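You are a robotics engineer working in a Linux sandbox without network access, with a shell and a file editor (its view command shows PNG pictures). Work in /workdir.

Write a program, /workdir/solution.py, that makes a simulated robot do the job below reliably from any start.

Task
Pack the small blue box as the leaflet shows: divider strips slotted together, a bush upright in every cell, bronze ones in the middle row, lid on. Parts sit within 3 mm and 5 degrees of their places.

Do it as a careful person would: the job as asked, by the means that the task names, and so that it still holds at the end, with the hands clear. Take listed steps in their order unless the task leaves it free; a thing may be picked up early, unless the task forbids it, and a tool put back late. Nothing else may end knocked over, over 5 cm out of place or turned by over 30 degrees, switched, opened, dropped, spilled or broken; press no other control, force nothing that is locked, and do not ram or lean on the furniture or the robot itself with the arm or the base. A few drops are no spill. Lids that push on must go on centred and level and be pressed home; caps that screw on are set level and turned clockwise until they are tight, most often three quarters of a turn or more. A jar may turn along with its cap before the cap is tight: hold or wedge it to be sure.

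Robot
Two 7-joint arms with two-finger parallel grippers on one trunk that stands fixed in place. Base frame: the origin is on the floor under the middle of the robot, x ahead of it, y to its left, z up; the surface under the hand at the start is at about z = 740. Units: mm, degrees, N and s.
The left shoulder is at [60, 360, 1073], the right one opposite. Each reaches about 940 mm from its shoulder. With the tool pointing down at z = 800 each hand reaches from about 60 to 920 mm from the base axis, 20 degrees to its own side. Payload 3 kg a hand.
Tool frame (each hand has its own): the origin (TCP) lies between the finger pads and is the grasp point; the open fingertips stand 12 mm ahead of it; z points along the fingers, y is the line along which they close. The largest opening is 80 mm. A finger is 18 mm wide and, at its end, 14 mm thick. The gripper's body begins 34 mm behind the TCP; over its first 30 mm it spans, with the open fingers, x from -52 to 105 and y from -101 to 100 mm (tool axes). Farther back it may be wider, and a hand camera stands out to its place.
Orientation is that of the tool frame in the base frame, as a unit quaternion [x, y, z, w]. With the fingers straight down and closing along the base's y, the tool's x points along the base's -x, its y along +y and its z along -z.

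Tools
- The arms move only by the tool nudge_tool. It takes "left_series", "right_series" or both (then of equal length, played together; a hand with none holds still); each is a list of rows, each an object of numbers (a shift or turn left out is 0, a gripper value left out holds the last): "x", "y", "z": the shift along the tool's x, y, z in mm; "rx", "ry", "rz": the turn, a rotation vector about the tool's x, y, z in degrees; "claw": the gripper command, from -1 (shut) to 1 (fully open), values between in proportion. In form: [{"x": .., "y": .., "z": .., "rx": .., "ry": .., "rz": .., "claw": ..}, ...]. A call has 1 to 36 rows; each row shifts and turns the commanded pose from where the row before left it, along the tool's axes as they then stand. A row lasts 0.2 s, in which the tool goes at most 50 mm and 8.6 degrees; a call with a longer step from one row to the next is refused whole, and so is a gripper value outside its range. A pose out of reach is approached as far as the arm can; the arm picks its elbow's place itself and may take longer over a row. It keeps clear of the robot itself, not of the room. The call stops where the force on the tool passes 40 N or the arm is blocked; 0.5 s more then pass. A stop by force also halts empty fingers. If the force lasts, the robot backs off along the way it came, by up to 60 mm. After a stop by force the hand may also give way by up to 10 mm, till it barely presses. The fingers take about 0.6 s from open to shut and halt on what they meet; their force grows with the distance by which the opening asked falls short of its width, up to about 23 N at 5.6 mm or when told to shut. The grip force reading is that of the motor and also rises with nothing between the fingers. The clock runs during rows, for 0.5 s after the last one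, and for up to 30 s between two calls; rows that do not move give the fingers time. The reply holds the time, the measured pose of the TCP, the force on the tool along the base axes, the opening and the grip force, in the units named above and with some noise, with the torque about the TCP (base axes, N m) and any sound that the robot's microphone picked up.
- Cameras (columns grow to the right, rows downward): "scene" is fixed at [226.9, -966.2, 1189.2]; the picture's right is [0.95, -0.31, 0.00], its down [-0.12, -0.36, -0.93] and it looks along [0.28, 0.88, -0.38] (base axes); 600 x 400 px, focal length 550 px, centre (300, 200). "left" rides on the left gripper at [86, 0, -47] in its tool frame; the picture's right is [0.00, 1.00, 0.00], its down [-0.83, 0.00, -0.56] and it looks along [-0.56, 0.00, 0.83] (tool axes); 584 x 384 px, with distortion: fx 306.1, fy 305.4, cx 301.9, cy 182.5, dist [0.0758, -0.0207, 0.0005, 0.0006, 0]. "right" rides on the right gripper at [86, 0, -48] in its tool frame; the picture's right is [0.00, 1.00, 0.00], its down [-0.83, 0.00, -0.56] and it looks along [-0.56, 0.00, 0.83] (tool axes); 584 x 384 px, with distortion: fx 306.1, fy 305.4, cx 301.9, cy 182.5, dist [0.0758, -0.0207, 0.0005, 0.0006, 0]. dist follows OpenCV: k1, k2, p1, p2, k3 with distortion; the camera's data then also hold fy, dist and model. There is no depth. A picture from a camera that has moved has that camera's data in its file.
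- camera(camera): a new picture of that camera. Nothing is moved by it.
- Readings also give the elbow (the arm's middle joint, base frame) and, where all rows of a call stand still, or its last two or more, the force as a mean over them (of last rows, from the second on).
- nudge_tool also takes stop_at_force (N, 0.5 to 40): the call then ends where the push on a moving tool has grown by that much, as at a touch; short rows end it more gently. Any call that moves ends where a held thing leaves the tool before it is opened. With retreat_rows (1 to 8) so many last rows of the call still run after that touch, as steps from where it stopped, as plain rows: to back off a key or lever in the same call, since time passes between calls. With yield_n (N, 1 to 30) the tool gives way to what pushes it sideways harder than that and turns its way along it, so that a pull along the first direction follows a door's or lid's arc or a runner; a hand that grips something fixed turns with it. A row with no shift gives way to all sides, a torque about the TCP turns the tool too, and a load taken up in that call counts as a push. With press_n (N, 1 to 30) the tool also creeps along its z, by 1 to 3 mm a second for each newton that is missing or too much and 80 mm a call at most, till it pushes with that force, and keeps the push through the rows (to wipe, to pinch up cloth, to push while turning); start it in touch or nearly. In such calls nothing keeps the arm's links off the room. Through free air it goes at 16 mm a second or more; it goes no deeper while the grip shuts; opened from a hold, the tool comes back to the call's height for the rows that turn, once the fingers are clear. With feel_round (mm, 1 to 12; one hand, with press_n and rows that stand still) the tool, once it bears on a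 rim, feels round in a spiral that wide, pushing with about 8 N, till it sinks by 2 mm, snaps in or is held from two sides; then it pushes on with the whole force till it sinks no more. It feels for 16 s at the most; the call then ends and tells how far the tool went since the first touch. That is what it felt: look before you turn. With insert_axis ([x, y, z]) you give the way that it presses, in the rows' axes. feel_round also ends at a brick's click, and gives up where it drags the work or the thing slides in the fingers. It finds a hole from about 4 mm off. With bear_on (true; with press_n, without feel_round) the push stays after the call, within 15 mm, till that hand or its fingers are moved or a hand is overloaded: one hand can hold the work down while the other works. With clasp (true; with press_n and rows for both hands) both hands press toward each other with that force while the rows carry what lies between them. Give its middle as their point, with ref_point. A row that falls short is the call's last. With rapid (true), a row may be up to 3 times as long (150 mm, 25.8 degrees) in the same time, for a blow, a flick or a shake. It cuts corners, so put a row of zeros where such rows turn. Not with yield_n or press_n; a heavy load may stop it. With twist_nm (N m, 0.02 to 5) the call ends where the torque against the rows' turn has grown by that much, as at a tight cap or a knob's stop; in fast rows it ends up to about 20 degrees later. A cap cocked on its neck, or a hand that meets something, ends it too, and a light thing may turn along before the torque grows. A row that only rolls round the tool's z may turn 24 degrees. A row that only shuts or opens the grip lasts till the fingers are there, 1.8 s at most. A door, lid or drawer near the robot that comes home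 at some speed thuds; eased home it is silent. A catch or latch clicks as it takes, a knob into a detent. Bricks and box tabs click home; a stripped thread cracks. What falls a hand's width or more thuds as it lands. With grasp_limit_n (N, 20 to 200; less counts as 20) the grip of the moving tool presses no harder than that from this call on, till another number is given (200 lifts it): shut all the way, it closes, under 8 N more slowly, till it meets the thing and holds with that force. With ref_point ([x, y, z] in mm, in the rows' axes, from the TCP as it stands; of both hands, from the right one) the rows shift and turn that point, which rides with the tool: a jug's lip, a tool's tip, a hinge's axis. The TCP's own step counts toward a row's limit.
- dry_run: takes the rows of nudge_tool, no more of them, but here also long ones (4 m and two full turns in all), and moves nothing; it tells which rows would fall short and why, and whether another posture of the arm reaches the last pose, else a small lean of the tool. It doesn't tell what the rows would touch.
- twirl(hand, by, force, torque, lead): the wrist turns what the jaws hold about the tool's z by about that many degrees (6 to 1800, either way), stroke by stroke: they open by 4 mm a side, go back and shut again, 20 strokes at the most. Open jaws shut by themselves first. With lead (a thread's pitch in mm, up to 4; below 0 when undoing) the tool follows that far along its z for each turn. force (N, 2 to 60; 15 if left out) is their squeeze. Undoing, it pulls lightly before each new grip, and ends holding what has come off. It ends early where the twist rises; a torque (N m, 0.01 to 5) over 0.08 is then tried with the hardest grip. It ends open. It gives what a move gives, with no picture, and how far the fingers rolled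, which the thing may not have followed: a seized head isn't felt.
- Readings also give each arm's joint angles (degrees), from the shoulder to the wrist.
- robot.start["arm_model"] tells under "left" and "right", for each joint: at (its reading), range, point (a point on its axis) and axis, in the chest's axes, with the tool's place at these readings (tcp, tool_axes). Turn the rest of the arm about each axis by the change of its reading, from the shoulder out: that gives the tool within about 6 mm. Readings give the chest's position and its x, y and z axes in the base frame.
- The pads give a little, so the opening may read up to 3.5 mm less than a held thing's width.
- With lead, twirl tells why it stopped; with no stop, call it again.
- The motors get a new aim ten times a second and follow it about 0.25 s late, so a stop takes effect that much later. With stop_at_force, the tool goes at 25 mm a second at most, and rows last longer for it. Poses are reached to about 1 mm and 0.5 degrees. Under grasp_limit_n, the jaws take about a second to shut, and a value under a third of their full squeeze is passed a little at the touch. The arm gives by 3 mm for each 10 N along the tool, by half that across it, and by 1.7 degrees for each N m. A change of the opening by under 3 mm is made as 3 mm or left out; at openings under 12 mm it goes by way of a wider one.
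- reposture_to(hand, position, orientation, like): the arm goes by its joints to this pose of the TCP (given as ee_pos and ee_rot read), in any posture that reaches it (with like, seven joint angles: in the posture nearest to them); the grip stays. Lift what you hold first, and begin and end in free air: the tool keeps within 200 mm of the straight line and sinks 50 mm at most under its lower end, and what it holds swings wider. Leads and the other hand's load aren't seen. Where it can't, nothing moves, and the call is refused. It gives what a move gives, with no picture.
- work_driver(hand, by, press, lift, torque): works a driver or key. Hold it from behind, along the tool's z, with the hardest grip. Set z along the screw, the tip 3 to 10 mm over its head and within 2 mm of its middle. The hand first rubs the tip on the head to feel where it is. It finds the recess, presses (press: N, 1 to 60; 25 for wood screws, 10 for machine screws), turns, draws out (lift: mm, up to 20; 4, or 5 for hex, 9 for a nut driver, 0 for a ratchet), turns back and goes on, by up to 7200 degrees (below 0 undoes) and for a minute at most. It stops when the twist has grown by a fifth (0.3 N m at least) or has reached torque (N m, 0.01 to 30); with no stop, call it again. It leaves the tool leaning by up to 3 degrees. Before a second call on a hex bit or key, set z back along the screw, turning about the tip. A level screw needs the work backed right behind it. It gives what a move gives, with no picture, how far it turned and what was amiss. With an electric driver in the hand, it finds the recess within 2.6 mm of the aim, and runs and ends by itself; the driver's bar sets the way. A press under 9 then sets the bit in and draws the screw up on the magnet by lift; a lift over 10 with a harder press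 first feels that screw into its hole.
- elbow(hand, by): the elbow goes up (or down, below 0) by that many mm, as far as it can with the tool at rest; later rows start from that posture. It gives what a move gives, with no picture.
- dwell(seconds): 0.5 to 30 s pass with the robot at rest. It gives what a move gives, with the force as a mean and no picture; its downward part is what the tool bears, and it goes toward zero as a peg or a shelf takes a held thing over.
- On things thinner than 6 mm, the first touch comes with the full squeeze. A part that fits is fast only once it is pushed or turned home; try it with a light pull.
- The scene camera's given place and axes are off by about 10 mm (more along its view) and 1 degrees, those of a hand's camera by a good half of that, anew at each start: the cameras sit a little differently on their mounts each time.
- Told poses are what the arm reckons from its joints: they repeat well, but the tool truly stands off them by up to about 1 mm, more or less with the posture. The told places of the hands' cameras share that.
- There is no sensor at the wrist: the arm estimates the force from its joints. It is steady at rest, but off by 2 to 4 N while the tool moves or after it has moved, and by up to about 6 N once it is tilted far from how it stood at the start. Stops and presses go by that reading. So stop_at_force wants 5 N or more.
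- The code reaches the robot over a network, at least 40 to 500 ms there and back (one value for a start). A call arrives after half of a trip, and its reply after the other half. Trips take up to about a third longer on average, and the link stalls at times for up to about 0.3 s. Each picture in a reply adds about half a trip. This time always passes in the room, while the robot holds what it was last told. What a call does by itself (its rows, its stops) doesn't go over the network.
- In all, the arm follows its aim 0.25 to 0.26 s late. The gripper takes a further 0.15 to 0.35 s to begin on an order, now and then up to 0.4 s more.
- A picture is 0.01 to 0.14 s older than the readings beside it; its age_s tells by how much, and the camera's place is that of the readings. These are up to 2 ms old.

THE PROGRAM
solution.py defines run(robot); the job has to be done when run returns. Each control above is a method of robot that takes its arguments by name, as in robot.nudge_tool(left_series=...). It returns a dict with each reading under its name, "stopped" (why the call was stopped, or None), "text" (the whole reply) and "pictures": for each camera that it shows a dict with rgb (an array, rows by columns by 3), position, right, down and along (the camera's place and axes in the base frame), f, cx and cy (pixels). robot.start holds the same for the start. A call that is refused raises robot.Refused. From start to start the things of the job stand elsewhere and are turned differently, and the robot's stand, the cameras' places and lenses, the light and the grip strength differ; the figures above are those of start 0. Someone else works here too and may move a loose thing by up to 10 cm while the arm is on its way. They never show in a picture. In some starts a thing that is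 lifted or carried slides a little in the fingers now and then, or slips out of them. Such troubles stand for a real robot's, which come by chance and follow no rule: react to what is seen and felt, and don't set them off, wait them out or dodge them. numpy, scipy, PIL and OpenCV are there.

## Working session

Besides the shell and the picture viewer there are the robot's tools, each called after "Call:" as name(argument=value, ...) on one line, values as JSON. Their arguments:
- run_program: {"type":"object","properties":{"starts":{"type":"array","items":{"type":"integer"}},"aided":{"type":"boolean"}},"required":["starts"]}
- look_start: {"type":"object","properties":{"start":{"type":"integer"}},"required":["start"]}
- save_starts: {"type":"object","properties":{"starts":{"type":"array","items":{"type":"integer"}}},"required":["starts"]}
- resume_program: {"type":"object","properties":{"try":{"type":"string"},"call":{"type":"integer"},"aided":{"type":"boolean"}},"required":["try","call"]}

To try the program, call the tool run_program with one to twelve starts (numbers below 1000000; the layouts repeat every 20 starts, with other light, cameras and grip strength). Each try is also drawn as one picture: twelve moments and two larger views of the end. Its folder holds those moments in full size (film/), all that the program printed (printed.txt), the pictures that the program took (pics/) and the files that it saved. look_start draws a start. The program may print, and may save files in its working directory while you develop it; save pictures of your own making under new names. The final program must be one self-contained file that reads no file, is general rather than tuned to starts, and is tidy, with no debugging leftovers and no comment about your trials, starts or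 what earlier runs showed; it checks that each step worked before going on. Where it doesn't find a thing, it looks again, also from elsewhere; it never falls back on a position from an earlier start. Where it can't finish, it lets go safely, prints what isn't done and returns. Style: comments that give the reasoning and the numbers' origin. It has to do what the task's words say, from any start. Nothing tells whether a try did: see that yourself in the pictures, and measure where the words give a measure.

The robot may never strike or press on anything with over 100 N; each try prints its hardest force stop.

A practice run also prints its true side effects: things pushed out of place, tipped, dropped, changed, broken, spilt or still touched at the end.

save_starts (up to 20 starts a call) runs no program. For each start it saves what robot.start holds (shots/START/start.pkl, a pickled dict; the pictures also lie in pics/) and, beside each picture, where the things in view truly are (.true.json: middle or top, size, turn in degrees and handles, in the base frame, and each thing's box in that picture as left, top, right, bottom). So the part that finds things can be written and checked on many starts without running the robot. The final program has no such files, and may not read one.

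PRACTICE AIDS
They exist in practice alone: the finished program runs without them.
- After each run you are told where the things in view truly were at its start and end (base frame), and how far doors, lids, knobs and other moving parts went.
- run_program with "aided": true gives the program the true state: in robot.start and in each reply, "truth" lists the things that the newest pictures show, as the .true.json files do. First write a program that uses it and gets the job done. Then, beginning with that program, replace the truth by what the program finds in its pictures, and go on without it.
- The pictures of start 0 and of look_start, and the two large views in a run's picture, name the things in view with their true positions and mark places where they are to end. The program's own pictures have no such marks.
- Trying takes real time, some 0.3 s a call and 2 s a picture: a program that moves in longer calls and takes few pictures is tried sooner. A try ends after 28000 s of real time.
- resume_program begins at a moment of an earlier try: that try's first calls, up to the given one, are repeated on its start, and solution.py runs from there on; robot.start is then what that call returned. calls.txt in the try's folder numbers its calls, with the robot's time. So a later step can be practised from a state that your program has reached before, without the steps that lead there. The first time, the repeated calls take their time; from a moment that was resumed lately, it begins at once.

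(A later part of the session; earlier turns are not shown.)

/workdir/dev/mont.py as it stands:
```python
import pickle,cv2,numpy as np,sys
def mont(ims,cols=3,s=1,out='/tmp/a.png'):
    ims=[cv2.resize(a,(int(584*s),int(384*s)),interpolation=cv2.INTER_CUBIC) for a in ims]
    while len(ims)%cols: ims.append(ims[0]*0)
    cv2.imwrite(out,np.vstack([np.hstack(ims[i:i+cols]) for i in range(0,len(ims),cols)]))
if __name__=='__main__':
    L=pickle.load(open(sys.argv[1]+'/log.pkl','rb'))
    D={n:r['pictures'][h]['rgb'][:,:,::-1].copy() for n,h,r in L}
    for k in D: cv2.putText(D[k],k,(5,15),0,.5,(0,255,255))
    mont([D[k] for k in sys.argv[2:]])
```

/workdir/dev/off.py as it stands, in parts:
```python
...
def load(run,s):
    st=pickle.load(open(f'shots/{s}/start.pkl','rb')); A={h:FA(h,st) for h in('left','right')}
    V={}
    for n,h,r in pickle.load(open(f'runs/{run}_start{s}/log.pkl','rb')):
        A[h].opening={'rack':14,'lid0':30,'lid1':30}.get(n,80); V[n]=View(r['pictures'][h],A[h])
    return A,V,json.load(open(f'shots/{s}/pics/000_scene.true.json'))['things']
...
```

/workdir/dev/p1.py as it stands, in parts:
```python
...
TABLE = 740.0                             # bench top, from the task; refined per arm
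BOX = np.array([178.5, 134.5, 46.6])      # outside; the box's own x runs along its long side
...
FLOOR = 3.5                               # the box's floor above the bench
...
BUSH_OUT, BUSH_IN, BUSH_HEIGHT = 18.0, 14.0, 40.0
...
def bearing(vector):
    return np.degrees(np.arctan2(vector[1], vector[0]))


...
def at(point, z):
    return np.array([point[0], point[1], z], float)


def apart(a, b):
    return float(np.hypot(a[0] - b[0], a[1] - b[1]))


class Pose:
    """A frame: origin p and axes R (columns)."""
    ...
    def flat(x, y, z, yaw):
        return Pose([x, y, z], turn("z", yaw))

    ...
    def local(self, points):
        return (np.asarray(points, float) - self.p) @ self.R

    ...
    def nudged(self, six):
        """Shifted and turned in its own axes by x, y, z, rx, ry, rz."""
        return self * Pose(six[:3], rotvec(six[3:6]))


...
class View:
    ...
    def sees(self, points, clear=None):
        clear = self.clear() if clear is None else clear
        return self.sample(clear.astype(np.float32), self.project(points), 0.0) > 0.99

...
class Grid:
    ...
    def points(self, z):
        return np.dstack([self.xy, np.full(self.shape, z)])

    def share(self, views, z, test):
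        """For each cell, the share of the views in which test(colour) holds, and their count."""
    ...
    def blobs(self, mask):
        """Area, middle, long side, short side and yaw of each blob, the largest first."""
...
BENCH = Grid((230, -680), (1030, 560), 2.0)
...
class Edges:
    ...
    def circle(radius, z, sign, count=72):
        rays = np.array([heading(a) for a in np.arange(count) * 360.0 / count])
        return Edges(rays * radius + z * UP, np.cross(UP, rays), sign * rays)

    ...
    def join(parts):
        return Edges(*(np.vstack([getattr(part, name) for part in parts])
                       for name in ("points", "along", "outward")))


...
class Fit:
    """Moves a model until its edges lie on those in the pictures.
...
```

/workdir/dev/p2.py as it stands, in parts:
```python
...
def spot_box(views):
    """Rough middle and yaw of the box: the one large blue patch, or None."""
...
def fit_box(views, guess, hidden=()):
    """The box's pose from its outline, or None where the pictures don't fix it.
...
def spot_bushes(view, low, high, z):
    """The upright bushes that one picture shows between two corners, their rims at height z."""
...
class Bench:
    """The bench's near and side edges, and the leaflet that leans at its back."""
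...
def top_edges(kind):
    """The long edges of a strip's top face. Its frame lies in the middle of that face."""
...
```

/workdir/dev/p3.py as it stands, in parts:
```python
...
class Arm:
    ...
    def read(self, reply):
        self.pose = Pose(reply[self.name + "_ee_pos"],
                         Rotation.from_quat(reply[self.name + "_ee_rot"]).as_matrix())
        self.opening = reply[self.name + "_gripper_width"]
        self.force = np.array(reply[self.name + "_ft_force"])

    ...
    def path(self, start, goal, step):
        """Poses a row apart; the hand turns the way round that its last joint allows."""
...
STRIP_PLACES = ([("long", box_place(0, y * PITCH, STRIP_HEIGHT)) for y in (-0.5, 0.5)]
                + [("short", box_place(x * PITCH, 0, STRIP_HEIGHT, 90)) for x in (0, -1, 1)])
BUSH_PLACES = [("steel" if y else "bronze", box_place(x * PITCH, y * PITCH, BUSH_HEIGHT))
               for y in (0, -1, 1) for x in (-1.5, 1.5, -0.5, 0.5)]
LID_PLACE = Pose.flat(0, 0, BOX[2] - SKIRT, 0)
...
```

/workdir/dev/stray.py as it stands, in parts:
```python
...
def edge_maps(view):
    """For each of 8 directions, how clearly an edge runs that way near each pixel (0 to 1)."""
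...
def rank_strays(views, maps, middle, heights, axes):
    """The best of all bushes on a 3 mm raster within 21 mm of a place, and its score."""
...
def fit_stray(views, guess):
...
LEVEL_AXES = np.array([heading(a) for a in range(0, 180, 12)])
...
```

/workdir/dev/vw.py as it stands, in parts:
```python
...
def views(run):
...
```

```bash
cd /workdir && cat > dev/t20.py <<'EOF'
exec(open('dev/vw.py').read())
import glob,collections
for r in sorted(os.listdir('runs')):
    if not os.path.exists(f'runs/{r}/views.pkl') or r<'007': continue
    D=pickle.load(open(f'runs/{r}/views.pkl','rb'))
    seq=[]
    for i,d in enumerate(D):
        w=d['who'].split('<')[0]
        if w=='look_at': w=d['who'].split('<')[1]
        if seq and seq[-1][0]==w: seq[-1][2]=i
        else: seq.append([w,i,i])
    print(r,len(D),' '.join(f'{w}:{a}-{b}' for w,a,b in seq if w in('sweep','drop_views','set_lid','calibrate')))
V=views('008_start5'); print(V[83].truth[:3])
s=pickle.load(open('shots/0/start.pkl','rb'))
for j in s['arm_model']['right']['joints'] if 'joints' in s['arm_model']['right'] else [s['arm_model']['right']]: print(j)
EOF
python dev/t20.py
```

```text
007_start0 145 sweep:0-11 calibrate:12-19 sweep:52-63 sweep:85-96 sweep:105-116 sweep:119-130 sweep:133-144
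007_start1 161 sweep:0-11 calibrate:12-19 sweep:43-54 sweep:79-90 sweep:97-108 sweep:118-129 sweep:135-146 sweep:149-160
007_start2 130 sweep:0-11 calibrate:12-19 sweep:67-78 sweep:90-101 sweep:104-115 sweep:118-129
007_start3 141 sweep:0-11 calibrate:12-17 calibrate:21-28 sweep:52-63 sweep:67-78 sweep:85-96 sweep:106-117 sweep:126-137
007_start4 61 sweep:0-11 calibrate:12-19 calibrate:21-28 sweep:32-43 sweep:47-58
007_start5 28 sweep:0-11 calibrate:12-19
008_start0 100 sweep:0-11 calibrate:12-19 sweep:49-60 set_lid:91-99
008_start1 85 sweep:0-11 calibrate:12-19 set_lid:76-84
008_start10 115 sweep:0-11 calibrate:12-19 sweep:46-57 sweep:82-93 set_lid:106-114
008_start4 87 sweep:0-11 calibrate:12-19 calibrate:21-28 sweep:72-83
008_start5 114 sweep:0-11 calibrate:12-19 sweep:61-72 sweep:85-96 set_lid:105-113
008_start6 82 sweep:0-11 calibrate:12-19 calibrate:21-28 sweep:67-78
008_start7 68 sweep:0-11 calibrate:12-19 sweep:42-53 sweep:56-67
008_start9 91 sweep:0-11 calibrate:12-17 calibrate:20-27 set_lid:82-90
010_start0 88 sweep:0-11 calibrate:12-19 sweep:49-60 drop_views:73-76 drop_views:79-82 drop_views:84-87
010_start1 60 sweep:0-11 calibrate:12-19 drop_views:46-49 drop_views:51-54 drop_views:56-59
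010_start10 75 sweep:0-11 calibrate:12-19 drop_views:61-64 drop_views:66-69 drop_views:71-74
010_start11 60 sweep:0-11 calibrate:12-19 drop_views:46-49 drop_views:51-54 drop_views:56-59
010_start12 24 sweep:0-11 calibrate:12-19
010_start13 75 sweep:0-11 calibrate:12-19 drop_views:61-64 drop_views:66-69 drop_views:71-74
010_start3 87 sweep:0-11 calibrate:12-17 calibrate:21-28 drop_views:73-76 drop_views:78-81 drop_views:83-86
010_start7 72 sweep:0-11 calibrate:12-19 drop_views:58-61 drop_views:63-66 drop_views:68-71
[{'name': 'small transit box', 'centre': [643.0, 52.0, 763.0], 'size': [179.0, 135.0, 47.0], 'yaw': 7.0, 'tilt': 0, 'foot_top_z': [740.0, 787.0]}, {'name': 'long divider strip', 'centre': [646.0, 30.0, 760.0], 'size': [172.0, 3.0, 32.0], 'yaw': -173.0, 'tilt': 0, 'foot_top_z': [744.0, 776.0]}, {'name': 'long divider strip', 'centre': [641.0, 73.0, 760.0], 'size': [172.0, 3.0, 32.0], 'yaw': -173.0, 'tilt': 0, 'foot_top_z': [744.0, 776.0]}]
{'at': [7.7, -24.23, 5.13, 143.95, 2.43, 60.25, 11.2], 'range': [[-164.0, 164.0], [-99.0, 99.0], [-164.0, 164.0], [6.0, 174.0], [-164.0, 164.0], [-33.0, 179.0], [-209.0, 119.0]], 'point': [[60.0, -360.0, 0.0], [60.0, -360.0, 0.0], [-68.5, -377.4, 288.2], [4.8, -360.0, 321.9], [371.2, -284.1, 202.7], [371.2, -284.1, 202.7], [457.5, -267.0, 95.6]], 'axis': [[0.0, 0.0, 1.0], [-0.134, 0.991, 0.0], [-0.4067, -0.055, 0.9119], [-0.2142, 0.9761, -0.0367], [0.8514, 0.1682, -0.4968], [-0.1937, 0.9811, 0.0001], [-0.0006, 0.0, -1.0]], 'slides': [False, False, False, False, False, False, False], 'tcp': [457.4, -267.0, -4.4], 'tool_axes': [[-1.0, 0.0006, 0.0006], [0.0006, 1.0, 0.0], [-0.0006, 0.0, -1.0]]}
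```

```bash
cd /workdir && cat > dev/t21.py <<'EOF'
exec(open('dev/vw.py').read())
def tbox(v):
    t=next(t for t in v.truth if 'box' in t['name']); return Pose.flat(*t['centre'][:2],740,t['yaw'])
# cells and strips in the four views round the box
for r,a in (('010_start0',73),('010_start1',46),('010_start10',61),('010_start11',46),('010_start13',61),('010_start3',73),('010_start7',58),('008_start1',12),('008_start5',12),('008_start0',12)):
    V=views(r); vs=V[a:a+4]; t0=time.time()
    box=fit_box(vs,tbox(vs[0]))
    if box is None: print(r,'no box'); continue
    T={}
    for v in vs:
        for t in v.truth:
            if 'bush' in t['name'] and (np.abs(box.local(t['centre'])[:2])<BOX[:2]/2).all(): T[tuple(t['centre'])]=(t['name'][0],box.local(t['centre']).round(),t['tilt'])
    print(r,list(T.values()))
    S=[b for v in vs for b in spot_bushes(v,box.p-125,box.p+125,box.p[2]+FLOOR+BUSH_HEIGHT)]
    for kind,pl in BUSH_PLACES:
        near=[b for b in S if apart(b.middle,(box*pl).p)<15]
        if near: print('   ',pl.p[:2],[(*box.local(at(b.middle,0))[:2].__sub__(pl.p[:2]).round(1).tolist(),round(b.tint,2),round(float(b.quality),1)) for b in near])
    out=[]
    for kind,pl in STRIP_PLACES:
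        g=box*pl
        f=Fit(vs,lambda x,_:g.nudged([0,x[0],x[1],0,x[2],x[3]]),lambda eye:top_edges(kind),darker_outside,[0]*4,[2,3,2,2],(5,3),least=10)
        out.append('%.2f z%.1f'%(f.share,f.x[1]))
    print('    strips',out,round(time.time()-t0,1))
EOF
python dev/t21.py
```

```text
010_start0 [('b', array([-67.,   1.,  24.]), 0), ('b', array([-21.,   1.,  24.]), 0), ('b', array([21.,  1., 24.]), 0), ('b', array([65.,  0., 24.]), 0), ('s', array([ 62., -46.,  46.]), 57), ('s', array([ 18., -38.,  48.]), 50)]
    [-66.   0.] [(-0.5, 0.2, 0.46, 1.9), (-0.7, 0.4, 0.39, 1.7), (-0.7, 0.4, 0.4, 1.8), (-0.6, 0.4, 0.47, 1.9)]
    [66.  0.] [(-0.5, -0.1, 0.44, 1.9), (-0.7, -0.4, 0.43, 1.7), (-0.6, 0.4, 0.44, 1.6), (-0.6, -0.3, 0.44, 1.9)]
    [-22.   0.] [(1.1, 1.3, 0.47, 1.9), (1.2, 1.2, 0.42, 1.8), (1.2, 1.4, 0.43, 1.8), (1.0, 1.5, 0.47, 1.9)]
    [22.  0.] [(-0.5, 0.4, 0.45, 1.6), (-0.3, 0.3, 0.44, 1.6), (-0.4, 0.6, 0.45, 1.7), (-0.5, 0.3, 0.47, 1.8)]
    [ 66. -44.] [(-11.1, 0.3, 0.08, 1.5)]
    [-22. -44.] [(2.4, 11.6, 0.09, 1.4)]
    [66. 44.] [(-0.6, -0.1, 0.07, 2.0), (-0.5, -0.3, 0.07, 1.8), (-0.6, -0.5, 0.06, 1.8)]
    strips ['0.56 z0.7', '0.97 z0.8', '0.63 z-0.2', '0.88 z0.4', '0.71 z0.4'] 1.2
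010_start1 [('b', array([-68.,  47.,  24.]), 180), ('b', array([-66.,  -0.,  24.]), 0), ('s', array([-4.,  7., 56.]), 0), ('s', array([ 68., -40.,  46.]), 57)]
    [-66.   0.] [(0.7, -0.1, 0.48, 1.9), (0.9, -0.4, 0.45, 1.7), (0.9, -0.1, 0.46, 2.0), (0.5, -0.1, 0.46, 1.9)]
    [-66.  44.] [(-1.5, 2.5, 0.49, 1.7), (-1.6, 2.4, 0.46, 1.8), (-1.5, 2.7, 0.43, 2.0), (-1.8, 2.8, 0.48, 1.9)]
    strips ['0.77 z0.2', '0.81 z0.4', '0.70 z0.6', '0.98 z0.6', '1.00 z0.5'] 1.0
010_start10 [('s', array([-66.,  45.,  24.]), 0), ('s', array([65., 44., 24.]), 0), ('b', array([-67.,   2.,  24.]), 0), ('b', array([-23.,   0.,  24.]), 0), ('b', array([21.,  1., 24.]), 0), ('b', array([65.,  1., 24.]), 0), ('s', array([-2., -2., 64.]), 0)]
    [-66.   0.] [(0.8, 0.6, 0.45, 2.0), (0.6, 0.5, 0.43, 2.0), (0.5, 0.6, 0.41, 1.6), (0.3, 0.1, 0.43, 1.5)]
    [66.  0.] [(0.3, 0.1, 0.46, 1.9), (-0.1, 0.2, 0.45, 1.8), (0.0, -0.2, 0.45, 2.0), (0.2, 0.1, 0.46, 2.0)]
    [22.  0.] [(0.5, 0.0, 0.46, 1.7), (0.3, -0.2, 0.44, 1.6)]
    [-66.  44.] [(1.4, -0.2, 0.06, 1.9), (1.2, -0.2, 0.05, 2.0), (1.3, -0.2, 0.06, 1.8), (0.6, -0.1, 0.01, 1.5)]
    [66. 44.] [(-0.0, -0.4, 0.06, 1.9), (-0.3, -0.8, 0.06, 1.9), (-0.1, -0.8, 0.06, 1.9)]
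    strips ['0.65 z1.0', '0.87 z0.9', '0.61 z0.6', '0.79 z0.5', '0.97 z0.7'] 1.1
010_start11 [('s', array([-23.,   1.,  42.]), 53), ('b', array([ 4., 40., 53.]), 97), ('b', array([-67.,   2.,  24.]), 0), ('b', array([24.,  0., 42.]), 51)]
    [-66.   0.] [(0.2, 1.0, 0.48, 1.9), (0.4, 1.6, 0.44, 1.7), (0.2, 1.5, 0.45, 1.9), (-0.1, 1.2, 0.47, 1.9)]
    strips ['0.80 z1.3', '0.66 z1.4', '0.47 z2.1', '0.78 z1.0', '0.82 z1.1'] 0.9
010_start13 [('s', array([-67.,  44.,  24.]), 0), ('b', array([20.,  0., 24.]), 0), ('b', array([-23.,   0.,  24.]), 0), ('b', array([-67.,   0.,  24.]), 0), ('b', array([65., -1., 24.]), 0), ('s', array([65., 44., 24.]), 0)]
    [-66.   0.] [(0.6, 0.4, 0.47, 1.8), (0.9, 1.3, 0.29, 1.5), (0.7, 0.3, 0.47, 2.0)]
    [66.  0.] [(0.1, -0.1, 0.41, 1.8), (-0.6, -0.8, 0.4, 1.6)]
    [22.  0.] [(-0.4, 0.4, 0.43, 1.6), (-0.3, 0.2, 0.44, 1.6), (-0.5, 0.6, 0.44, 1.6)]
    [-66.  44.] [(0.2, -0.3, 0.07, 1.9), (-0.1, -0.4, 0.01, 1.6), (0.0, -0.6, 0.01, 1.6), (0.3, -0.4, 0.06, 1.8)]
    [66. 44.] [(-0.3, 0.3, 0.06, 1.9), (-0.1, 0.2, 0.06, 1.9), (-0.1, -0.3, 0.07, 1.7), (-0.4, 0.5, 0.01, 1.6)]
    strips ['0.60 z0.4', '0.90 z0.7', '0.91 z0.3', '0.75 z0.1', '0.68 z0.2'] 1.1
010_start3 [('s', array([22., 44., 24.]), 0), ('s', array([-22., -42.,  42.]), 52), ('s', array([65., 44., 24.]), 0), ('s', array([56., 30., 64.]), 0), ('b', array([-65.,   0.,  24.]), 0), ('b', array([-21.,   0.,  24.]), 0), ('b', array([23.,  1., 24.]), 0), ('b', array([67., -0., 24.]), 0), ('s', array([ 25., -45.,  24.]), 0)]
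    [-66.   0.] [(0.5, -0.1, 0.47, 1.8), (-0.5, -0.0, 0.39, 1.7), (0.0, -0.3, 0.25, 1.7), (0.3, 0.0, 0.43, 1.8)]
    [66.  0.] [(1.9, -1.0, 0.42, 1.8), (1.2, -0.5, 0.45, 1.7)]
    [-22.   0.] [(1.0, 0.4, 0.49, 2.0), (0.5, 0.6, 0.43, 1.9), (1.0, 0.5, 0.39, 1.6), (0.7, 0.7, 0.46, 1.9)]
    [22.  0.] [(1.2, 0.2, 0.45, 1.9), (0.6, 0.2, 0.45, 1.8), (0.8, 0.5, 0.45, 1.9), (0.8, 0.4, 0.47, 1.9)]
    [ 22. -44.] [(2.8, -1.6, 0.06, 1.8), (1.9, -1.3, 0.05, 1.6), (2.6, -1.0, 0.05, 2.0), (2.4, -1.1, 0.05, 1.9)]
    [-66.  44.] [(-0.1, 0.0, 0.06, 1.9), (-0.6, 0.4, 0.05, 2.0), (-0.8, 0.9, 0.01, 1.7), (-0.3, 0.1, 0.04, 1.6)]
    [22. 44.] [(0.4, -0.6, 0.06, 1.9), (0.1, -0.5, 0.06, 1.9), (0.2, -0.6, 0.06, 1.7), (-0.0, -1.0, 0.05, 1.6)]
    strips ['0.96 z0.6', '0.79 z0.8', '0.76 z1.1', '0.76 z0.6', '0.62 z0.4'] 1.2
010_start7 [('s', array([-67.,  41.,  45.]), 120), ('b', array([-23.,   0.,  23.]), 0), ('b', array([65.,  1., 23.]), 0), ('b', array([-68.,  -3.,  23.]), 0), ('b', array([22.,  0., 23.]), 0), ('s', array([-65., -43.,  23.]), 0)]
    [-66.   0.] [(-1.6, -2.8, 0.47, 1.9), (-1.5, -3.5, 0.45, 1.7), (-1.3, -2.9, 0.44, 1.9), (-1.2, -3.1, 0.45, 1.9)]
    [66.  0.] [(-0.3, 0.9, 0.44, 1.9), (0.0, 0.9, 0.44, 2.0), (-0.2, 1.0, 0.43, 1.8)]
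    [-22.   0.] [(-1.0, 0.8, 0.45, 1.6), (-0.9, 0.3, 0.45, 1.7), (-0.5, 0.6, 0.44, 1.8), (-0.5, 0.5, 0.47, 1.7)]
    [22.  0.] [(0.1, 0.4, 0.45, 1.9), (0.3, 0.2, 0.45, 1.9), (0.5, 0.2, 0.43, 1.8), (0.8, 0.3, 0.44, 1.8)]
    [-66. -44.] [(0.6, 0.7, 0.07, 1.9), (1.1, 0.7, 0.06, 1.9), (1.0, 0.6, 0.06, 2.0)]
    [-66.  44.] [(-3.6, -12.0, 0.07, 1.4)]
    strips ['0.92 z0.6', '0.53 z0.3', '0.98 z-0.0', '0.70 z-0.1', '0.96 z-0.0'] 1.1
008_start1 []
    strips ['0.06 z-3.7', '0.03 z-1.6', '0.03 z-2.6', '0.03 z-2.4', '0.09 z4.6'] 0.8
008_start5 []
    strips ['0.03 z-1.7', '0.03 z-3.8', '0.01 z-3.5', '0.02 z-2.7', '0.05 z1.4'] 0.8
008_start0 []
    strips ['0.02 z-1.8', '0.01 z-4.1', '0.04 z-0.6', '0.04 z-3.2', '0.02 z-0.2'] 0.8
```

```bash
cd /workdir && python dev/vw.py 008_1:82,83,84 008_5:113,87,93 && echo ok
```

```text
ok
```

View /tmp/a.png

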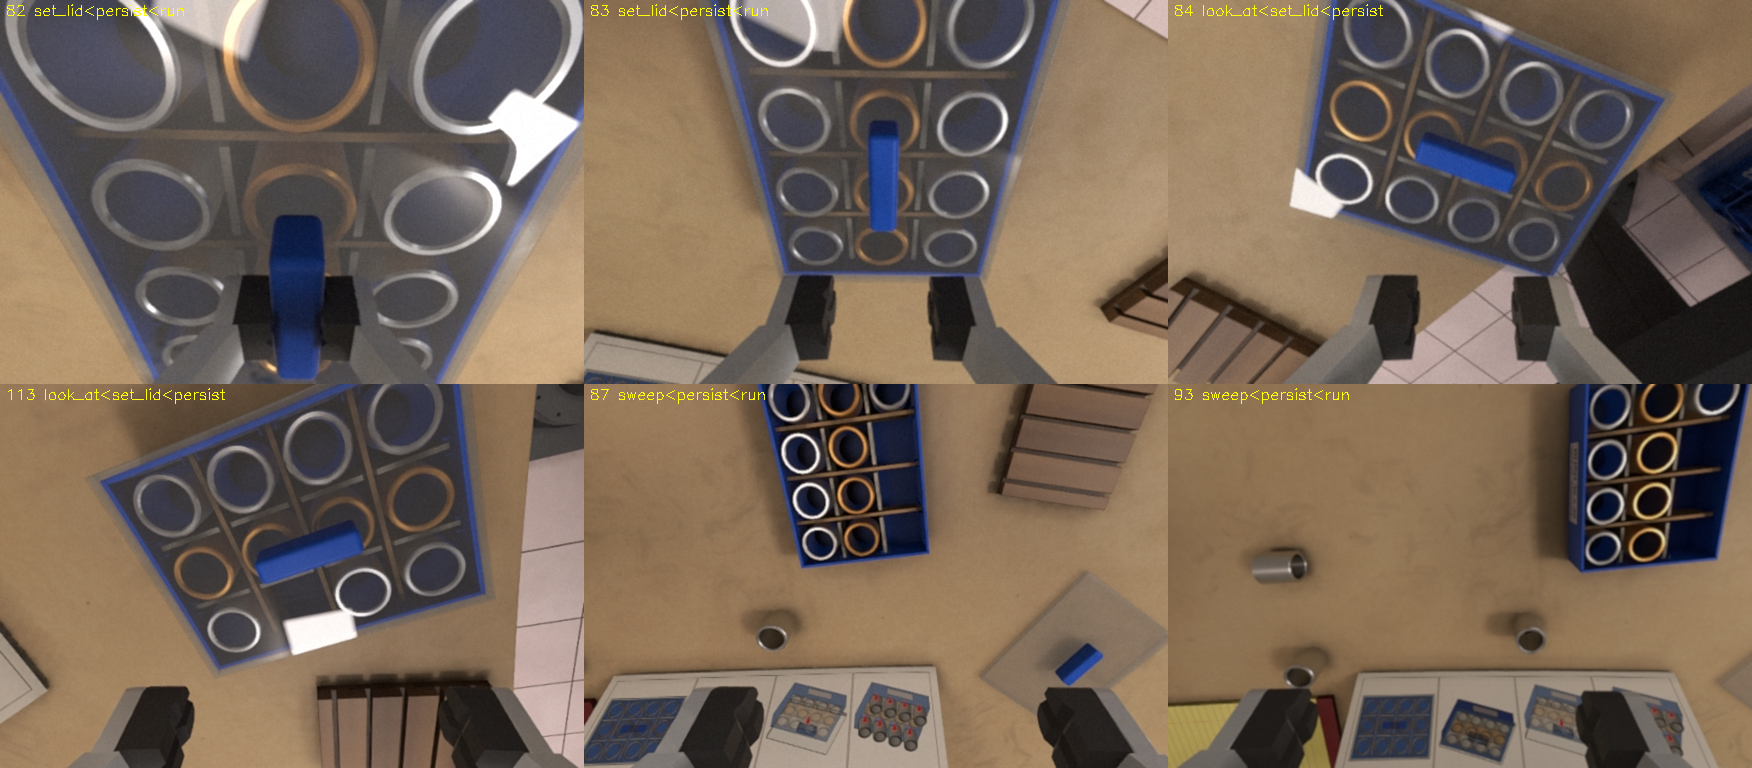

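```bash
cd /workdir && cat > dev/t22.py <<'EOF'
exec(open('dev/vw.py').read())
def tr(v,n): return next((t for t in v.truth if n in t['name']),None)
def tbox(v):
    t=tr(v,'box'); return Pose.flat(*t['centre'][:2],740,t['yaw']) if t else None
for r in ('008_start0','008_start1','008_start10','008_start5','008_start9'):
    V=views(r); vs=V[-2:]; g=tbox(vs[1]) or tbox(V[-8]) or tbox(V[-10])
    f=Fit(vs,lambda x,_:Pose.flat(*x),box_edges,blue_border,[*g.p[:2],740,g.yaw],[20,20,1,20],(20,10,5,2.5))
    print(r,'box',f.x,'%.2f'%f.share,f.count,g.p,g.yaw)
    box=Pose.flat(*f.x); g=Pose(at(box.p,vs[0].arm.table),box.R)*LID_PLACE
    f=Fit(vs,lambda x,_:g.nudged(x),handle_edges,blue_border,[0]*6,[10,10,10,5,5,10],(10,5,2.5),least=12,snug=1.5)
    print('   lid',f.x,'%.2f'%f.share,f.count,f.doubt)
def spot_box2(views):
    blue,_=BENCH.share(views,TABLE+30,is_blue)
    m=cv2.morphologyEx((blue>0.4).astype(np.uint8),cv2.MORPH_CLOSE,cv2.getStructuringElement(cv2.MORPH_ELLIPSE,(21,21)))
    return [(mid.round(),round(l),round(w),round(y)) for _,mid,l,w,y in BENCH.blobs(m) if l>100]
for r,a in (('007_start0',0),('007_start0',85),('007_start0',133),('007_start1',149),('007_start2',118),('007_start3',126),('008_start10',82),('008_start4',72),('008_start5',85),('008_start6',67),('008_start9',0),('008_start7',56)):
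    V=views(r); vs=V[a:a+12]; t=next(tbox(v) for v in vs if tbox(v)); o=spot_box(vs)
    print(r,a,t.p[:2],t.yaw,'old',o and (o.p[:2],round(o.yaw)),'new',spot_box2(vs))
EOF
python dev/t22.py
```

```text
008_start0 box [540.9   15.4  739.9  -89.18] 1.00 385 [541.  16. 740.] -89.00000000000001
   lid [-0.29  0.42  1.25 -0.36 -0.26  0.33] 0.95 248 [0.26 0.22 0.2  0.46 0.59 0.17]
008_start1 box [506.35 -70.5  739.75  24.39] 0.95 318 [508. -70. 740.] 24.0
   lid [ 1.03  0.1   0.63 -0.39 -0.29  0.03] 0.98 254 [0.28 0.23 0.21 0.48 0.64 0.17]
008_start10 box [ 483.24  -55.84  739.6  -160.86] 0.94 329 [483. -55. 740.] -161.0
   lid [ 0.9   0.9   1.23 -0.08 -0.82  0.22] 0.96 249 [0.25 0.21 0.2  0.43 0.61 0.17]
008_start5 box [642.58  52.21 740.32   7.11] 0.97 509 [643.  52. 740.] 7.0
   lid [ 0.28 -0.06  0.81 -0.53  0.14  0.09] 0.96 250 [0.17 0.17 0.09 0.45 0.36 0.17]
008_start9 box [662.31 -91.84 740.13  16.94] 0.94 385 [662. -93. 740.] 17.0
   lid [ 1.03  0.15  0.85 -0.9  -0.3  -0.1 ] 1.00 259 [0.23 0.22 0.18 0.45 0.52 0.15]
007_start0 0 [541.  18.] -89.00000000000001 old (array([542.,  24.]), 90) new [(array([544.,  19.]), 199, 145, 91), (array([969., 159.]), 184, 122, 91)]
007_start0 85 [543.  15.] -89.00000000000001 old None new [(array([548.,  16.]), 198, 146, 90), (array([969., 160.]), 180, 114, 86)]
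007_start0 133 [543.  15.] -89.00000000000001 old None new [(array([548.,  16.]), 198, 146, 90), (array([969., 160.]), 186, 120, 90)]
007_start1 149 [507. -69.] 24.0 old None new [(array([508., -70.]), 189, 154, 25)]
007_start2 118 [665. -33.] -94.0 old None new [(array([669., -34.]), 200, 151, 85), (array([ 967., -220.]), 142, 79, 95)]
007_start3 126 [687. -37.] -87.0 old (array([690.69, -42.78]), 93) new [(array([692., -40.]), 199, 146, 93)]
008_start10 82 [483. -55.] -161.0 old None new [(array([483., -58.]), 187, 155, 19), (array([988.,  26.]), 122, 82, 90)]
008_start4 72 [696. -45.] -83.0 old (array([700.22, -47.72]), 97) new [(array([698., -48.]), 198, 158, 97)]
008_start5 85 [643.  52.] 7.0 old None new [(array([641.,  55.]), 200, 152, 7)]
008_start6 67 [694.   0.] 92.0 old (array([697.35,   0.23]), 92) new [(array([692.,   0.]), 202, 163, 92)]
008_start9 0 [ 727. -130.] 15.999999999999996 old (array([ 732.6 , -131.82]), 16) new [(array([ 732., -128.]), 195, 163, 17)]
008_start7 56 [530. -20.] 7.0 old None new [(array([533., -21.]), 192, 152, 7)]
```

```bash
cd /workdir && cat > dev/t23.py <<'EOF'
exec(open('dev/vw.py').read()+'\n'+open('dev/stray.py').read())
ims=[]
for r,a in (('007_start0',85),('007_start1',79),('008_start5',85),('008_start4',72),('008_start6',67),('008_start9',0)):
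    V=views(r); vs=V[a:a+12]
    bare,count=BENCH.share(vs,TABLE+18,is_bench)
    im=np.dstack([(bare*255).astype(np.uint8)]*3); im[count==0]=(0,0,120)
    T={tuple(t['centre']):t for v in vs for t in v.truth if 'bush' in t['name']}
    for c,t in T.items():
        if 20<t['tilt']<160:
            print(r,t); cv2.circle(im,(int((c[1]-BENCH.low[1])/2),int((c[0]-BENCH.low[0])/2)),20,(0,0,255),1)
    ims.append(im[::-1,::-1].copy())
mont(ims,cols=3,s=1)
EOF
python dev/t23.py
```

```text
007_start0 {'name': 'steel bush', 'centre': [629.0, -136.0, 758.0], 'size': [36.0, 36.0, 40.0], 'yaw': 26.0, 'tilt': 90, 'foot_top_z': [734.0, 782.0]}
007_start1 {'name': 'steel bush', 'centre': [644.0, -275.0, 758.0], 'size': [36.0, 36.0, 40.0], 'yaw': 48.0, 'tilt': 90, 'foot_top_z': [736.0, 780.0]}
008_start5 {'name': 'steel bush', 'centre': [751.0, -336.0, 758.0], 'size': [36.0, 36.0, 40.0], 'yaw': 4.0, 'tilt': 90, 'foot_top_z': [733.0, 783.0]}
```

View /tmp/a.png

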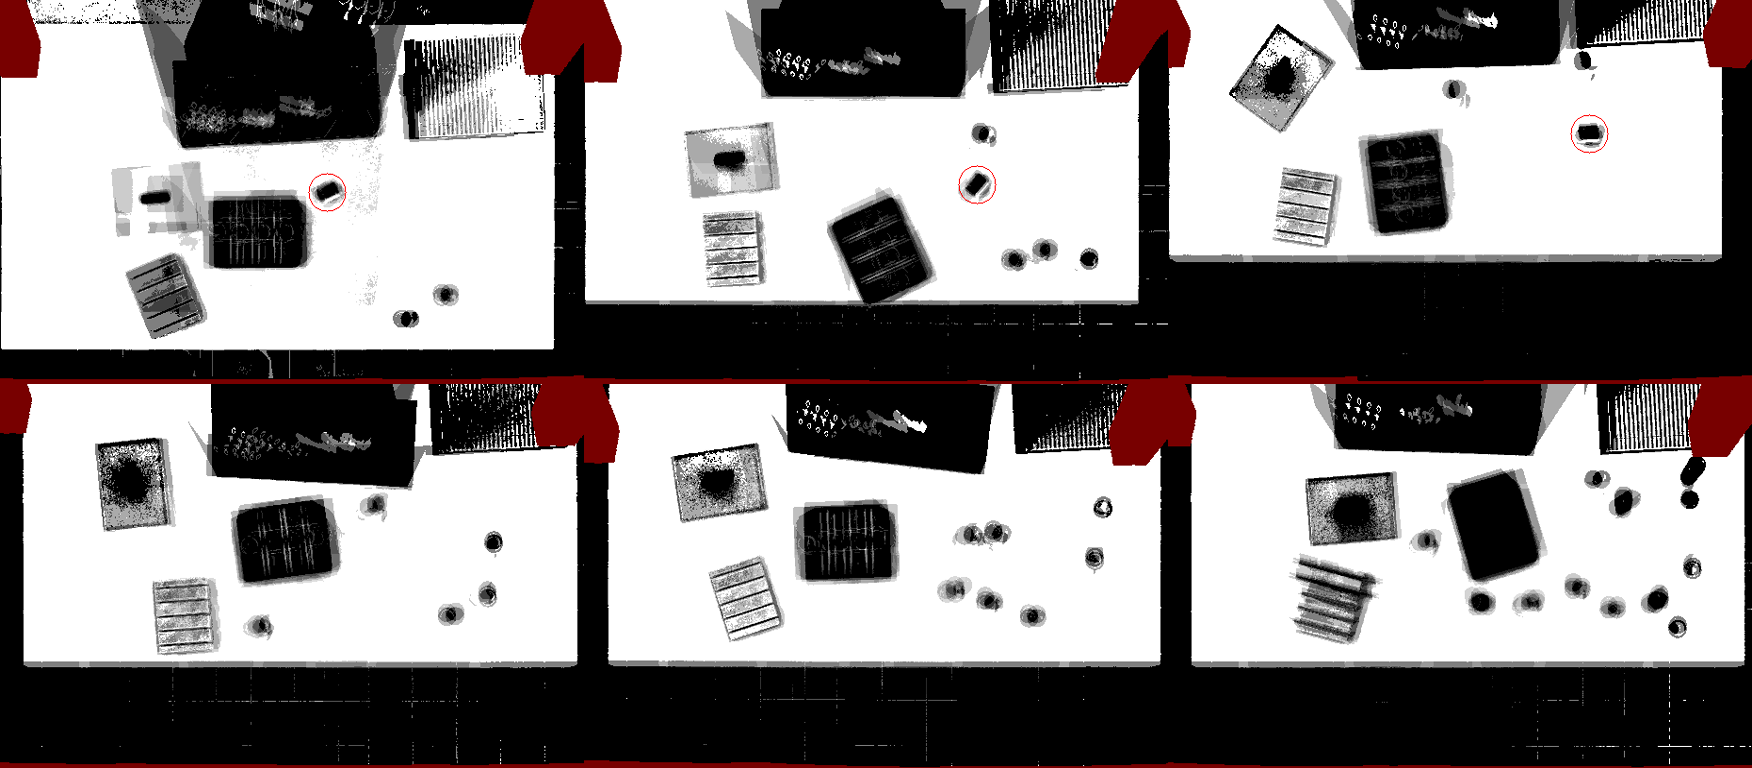

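```bash
cd /workdir && cat > dev/t24.py <<'EOF'
exec(open('dev/vw.py').read()+'\n'+open('dev/stray.py').read())
def find_strays(views, places, heights, axes):
    maps=[edge_maps(v) for v in views]; out=[]
    for p in places:
        sc,g=rank_strays(views,maps,p,heights,axes)
        seen=[v for v in views if v.sees(g.centre[None])[0]]
        if seen: out.append((*fit_stray(seen,g),sc,len(seen)))
    return sorted(out,key=lambda o:-o[0])
def tr(vs,n): return [t for v in vs for t in v.truth if n in t['name']]
for r,a in (('007_start0',85),('007_start1',79),('008_start5',85),('008_start4',72),('008_start6',67),('008_start9',0)):
    V=views(r); vs=V[a:a+12]; t0=time.time(); bench=Bench(V[:12])
    t=tr(vs,'box')[0]; box=Pose.flat(*t['centre'][:2],740,t['yaw'])
    ups={tuple(t['centre'][:2]) for t in tr(vs,'bush') if not 20<t['tilt']<160}
    lying={(*t['centre'],t['yaw']) for t in tr(vs,'bush') if 20<t['tilt']<160}
    bare,count=BENCH.share(vs,TABLE+18,is_bench)
    P=BENCH.points(TABLE); odd=(1-bare)*(count>0)
    odd*=(np.abs(box.local(P)[...,:2])>BOX[:2]/2+4).any(-1)
    for u in ups: odd*=np.linalg.norm(BENCH.xy-u,axis=-1)>26
    odd*=(P[...,0]>bench.near+4)&(P[...,0]<bench.back+20)&(P[...,1]>bench.right+4)&(P[...,1]<bench.left-4)
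    s=maximum_filter(gaussian_filter(odd,4),22)[11::22,11::22]>0.35
    places=BENCH.xy[11::22,11::22][s]
    F=find_strays(vs,places,[TABLE+18],LEVEL_AXES)
    print(r,lying,len(places),round(time.time()-t0,1))
    for sh,st,sc,n in F[:5]: print('    %.2f rank %.2f n%d'%(sh,sc,n),st.centre,round(st.tilt),round(bearing(st.axis)))
for r,a in (('010_start0',79),('010_start0',84),('010_start1',51),('010_start1',56),('010_start10',66),('010_start10',71),('010_start11',51),('010_start11',56),('010_start13',66),('010_start13',71),('010_start3',78),('010_start3',83),('010_start7',63),('010_start7',68)):
    V=views(r); vs=V[a:a+4]
    for c in {(*t['centre'],t['yaw']) for t in tr(vs,'bush') if 20<t['tilt']<160 and t['centre'][2]<770}:
        F=find_strays(vs,[np.array(c[:2])+[7,-9]],[TABLE+18],LEVEL_AXES)
        print(r,a,c,*['%.2f rank %.2f n%d %s %d %d'%(sh,sc,n,st.centre,round(st.tilt),round(bearing(st.axis))) for sh,st,sc,n in F])
EOF
python dev/t24.py
```

```text
007_start0 {(629.0, -136.0, 758.0, 26.0)} 64 10.1
    0.79 rank 0.77 n7 [ 628.94 -136.32  758.52] 89 117
    0.77 rank 0.66 n7 [ 629.51 -137.48  757.98] 86 -64
    0.70 rank 0.53 n4 [ 758.09 -150.07  760.64] 73 3
    0.69 rank 0.51 n4 [742.52 127.69 759.78] 75 3
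    0.66 rank 0.66 n4 [784.23  86.   758.84] 88 -93
007_start1 {(644.0, -275.0, 758.0, 48.0)} 66 8.6
    0.84 rank 0.67 n5 [ 644.28 -274.69  757.29] 89 -41
    0.69 rank 0.45 n2 [ 861.4  -349.79  757.55] 86 95
    0.68 rank 0.38 n1 [888.95  86.91 757.93] 83 -86
    0.65 rank 0.27 n1 [ 871.   -287.72  757.26] 77 94
    0.63 rank 0.56 n2 [ 881.09 -118.58  762.57] 88 76
008_start5 {(751.0, -336.0, 758.0, 4.0)} 69 9.1
    0.81 rank 0.79 n3 [ 751.25 -336.13  757.52] 89 94
    0.68 rank 0.32 n1 [934.88  80.19 759.32] 88 76
    0.64 rank 0.43 n3 [ 748.29 -332.07  755.24] 74 2
    0.62 rank 0.46 n2 [918.86 134.75 756.8 ] 86 99
    0.59 rank 0.75 n7 [677.04   9.92 755.18] 85 -90
008_start4 set() 75 9.9
    0.69 rank 0.66 n2 [ 871.94 -285.12  758.64] 83 101
    0.59 rank 0.61 n3 [ 879.44 -219.17  757.27] 89 -150
    0.58 rank 0.68 n4 [758.4  -63.3  753.42] 90 -82
    0.58 rank 0.62 n3 [892.08 -43.   757.73] 88 68
    0.56 rank 0.64 n3 [ 878.56 -245.34  757.72] 88 -144
008_start6 set() 68 7.7
    0.75 rank 0.36 n1 [ 933.84 -155.45  758.63] 73 60
    0.63 rank 0.53 n3 [ 705.75 -269.77  760.1 ] 81 -1
    0.57 rank 0.37 n3 [760.53 338.01 757.28] 89 -81
    0.57 rank 0.68 n2 [ 912.96 -245.96  756.31] 86 151
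    0.57 rank 0.65 n2 [ 910.8  -239.14  757.35] 88 154
008_start9 set() 95 11.8
    0.78 rank 0.55 n1 [ 916.71 -131.84  757.45] 89 93
    0.72 rank 0.54 n2 [ 910.45 -398.1   758.93] 89 93
    0.69 rank 0.59 n2 [922.67  71.89 759.06] 84 94
    0.68 rank 0.38 n2 [ 911.92 -434.62  759.75] 85 -87
    0.67 rank 0.37 n1 [ 845.91 -555.94  757.27] 90 -121
010_start0 79 (601.0, -258.0, 758.0, -51.0) 0.74 rank 0.80 n4 [ 600.53 -258.11  757.51] 88 39
010_start0 84 (601.0, -258.0, 758.0, -51.0) 0.80 rank 0.75 n4 [ 600.67 -257.96  758.41] 90 -141
010_start0 84 (594.0, -344.0, 758.0, -134.0) 0.81 rank 0.70 n4 [ 593.32 -343.59  758.64] 88 136
010_start10 66 (479.0, -156.0, 758.0, 19.0) 0.30 rank 0.30 n2 [ 507.52 -146.42  758.34] 88 24
010_start10 66 (437.0, -318.0, 758.0, -12.0) 0.74 rank 0.70 n3 [ 436.47 -317.4   758.4 ] 90 -101
010_start10 71 (479.0, -156.0, 758.0, 19.0) 0.86 rank 0.88 n2 [ 477.4  -154.13  758.29] 89 109
010_start10 71 (437.0, -318.0, 758.0, -12.0) 0.85 rank 0.67 n3 [ 436.54 -317.33  758.22] 90 -101
010_start13 66 (480.0, -385.0, 758.0, 177.0) 0.82 rank 0.70 n4 [ 480.49 -386.39  757.83] 87 -92
010_start13 66 (777.0, -407.0, 758.0, -15.0) 0.76 rank 0.31 n1 [ 776.04 -408.04  758.75] 89 -107
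010_start13 71 (777.0, -407.0, 758.0, -15.0) 0.69 rank 0.58 n2 [ 777.58 -406.87  758.25] 88 77
010_start13 71 (480.0, -385.0, 758.0, 177.0) 0.77 rank 0.73 n3 [ 480.67 -386.47  757.97] 87 -92
010_start13 71 (666.0, -357.0, 758.0, -79.0) 0.90 rank 0.85 n3 [ 667.02 -357.46  758.35] 90 -169
010_start7 68 (603.0, -285.0, 758.0, 16.0) 0.46 rank 0.64 n4 [ 598.4  -284.73  755.76] 86 108
```

```bash
cd /workdir && python dev/vw.py 010_7:68,69,70,71 && python - <<'EOF'
import os; os.chdir('/workdir')
exec(open('dev/vw.py').read())
V=views('010_start7')
for v in V[68:72]: print([(t['centre'],t['yaw']) for t in v.truth if 'bush' in t['name'] and 20<t['tilt']<160])
EOF
```

```text
[([460.0, 13.0, 786.0], 44.0), ([603.0, -285.0, 758.0], 16.0)]
[([460.0, 13.0, 786.0], 44.0), ([603.0, -285.0, 758.0], 16.0)]
[([460.0, 13.0, 786.0], 44.0), ([603.0, -285.0, 758.0], 16.0)]
[([460.0, 13.0, 786.0], 44.0), ([603.0, -285.0, 758.0], 16.0)]
```

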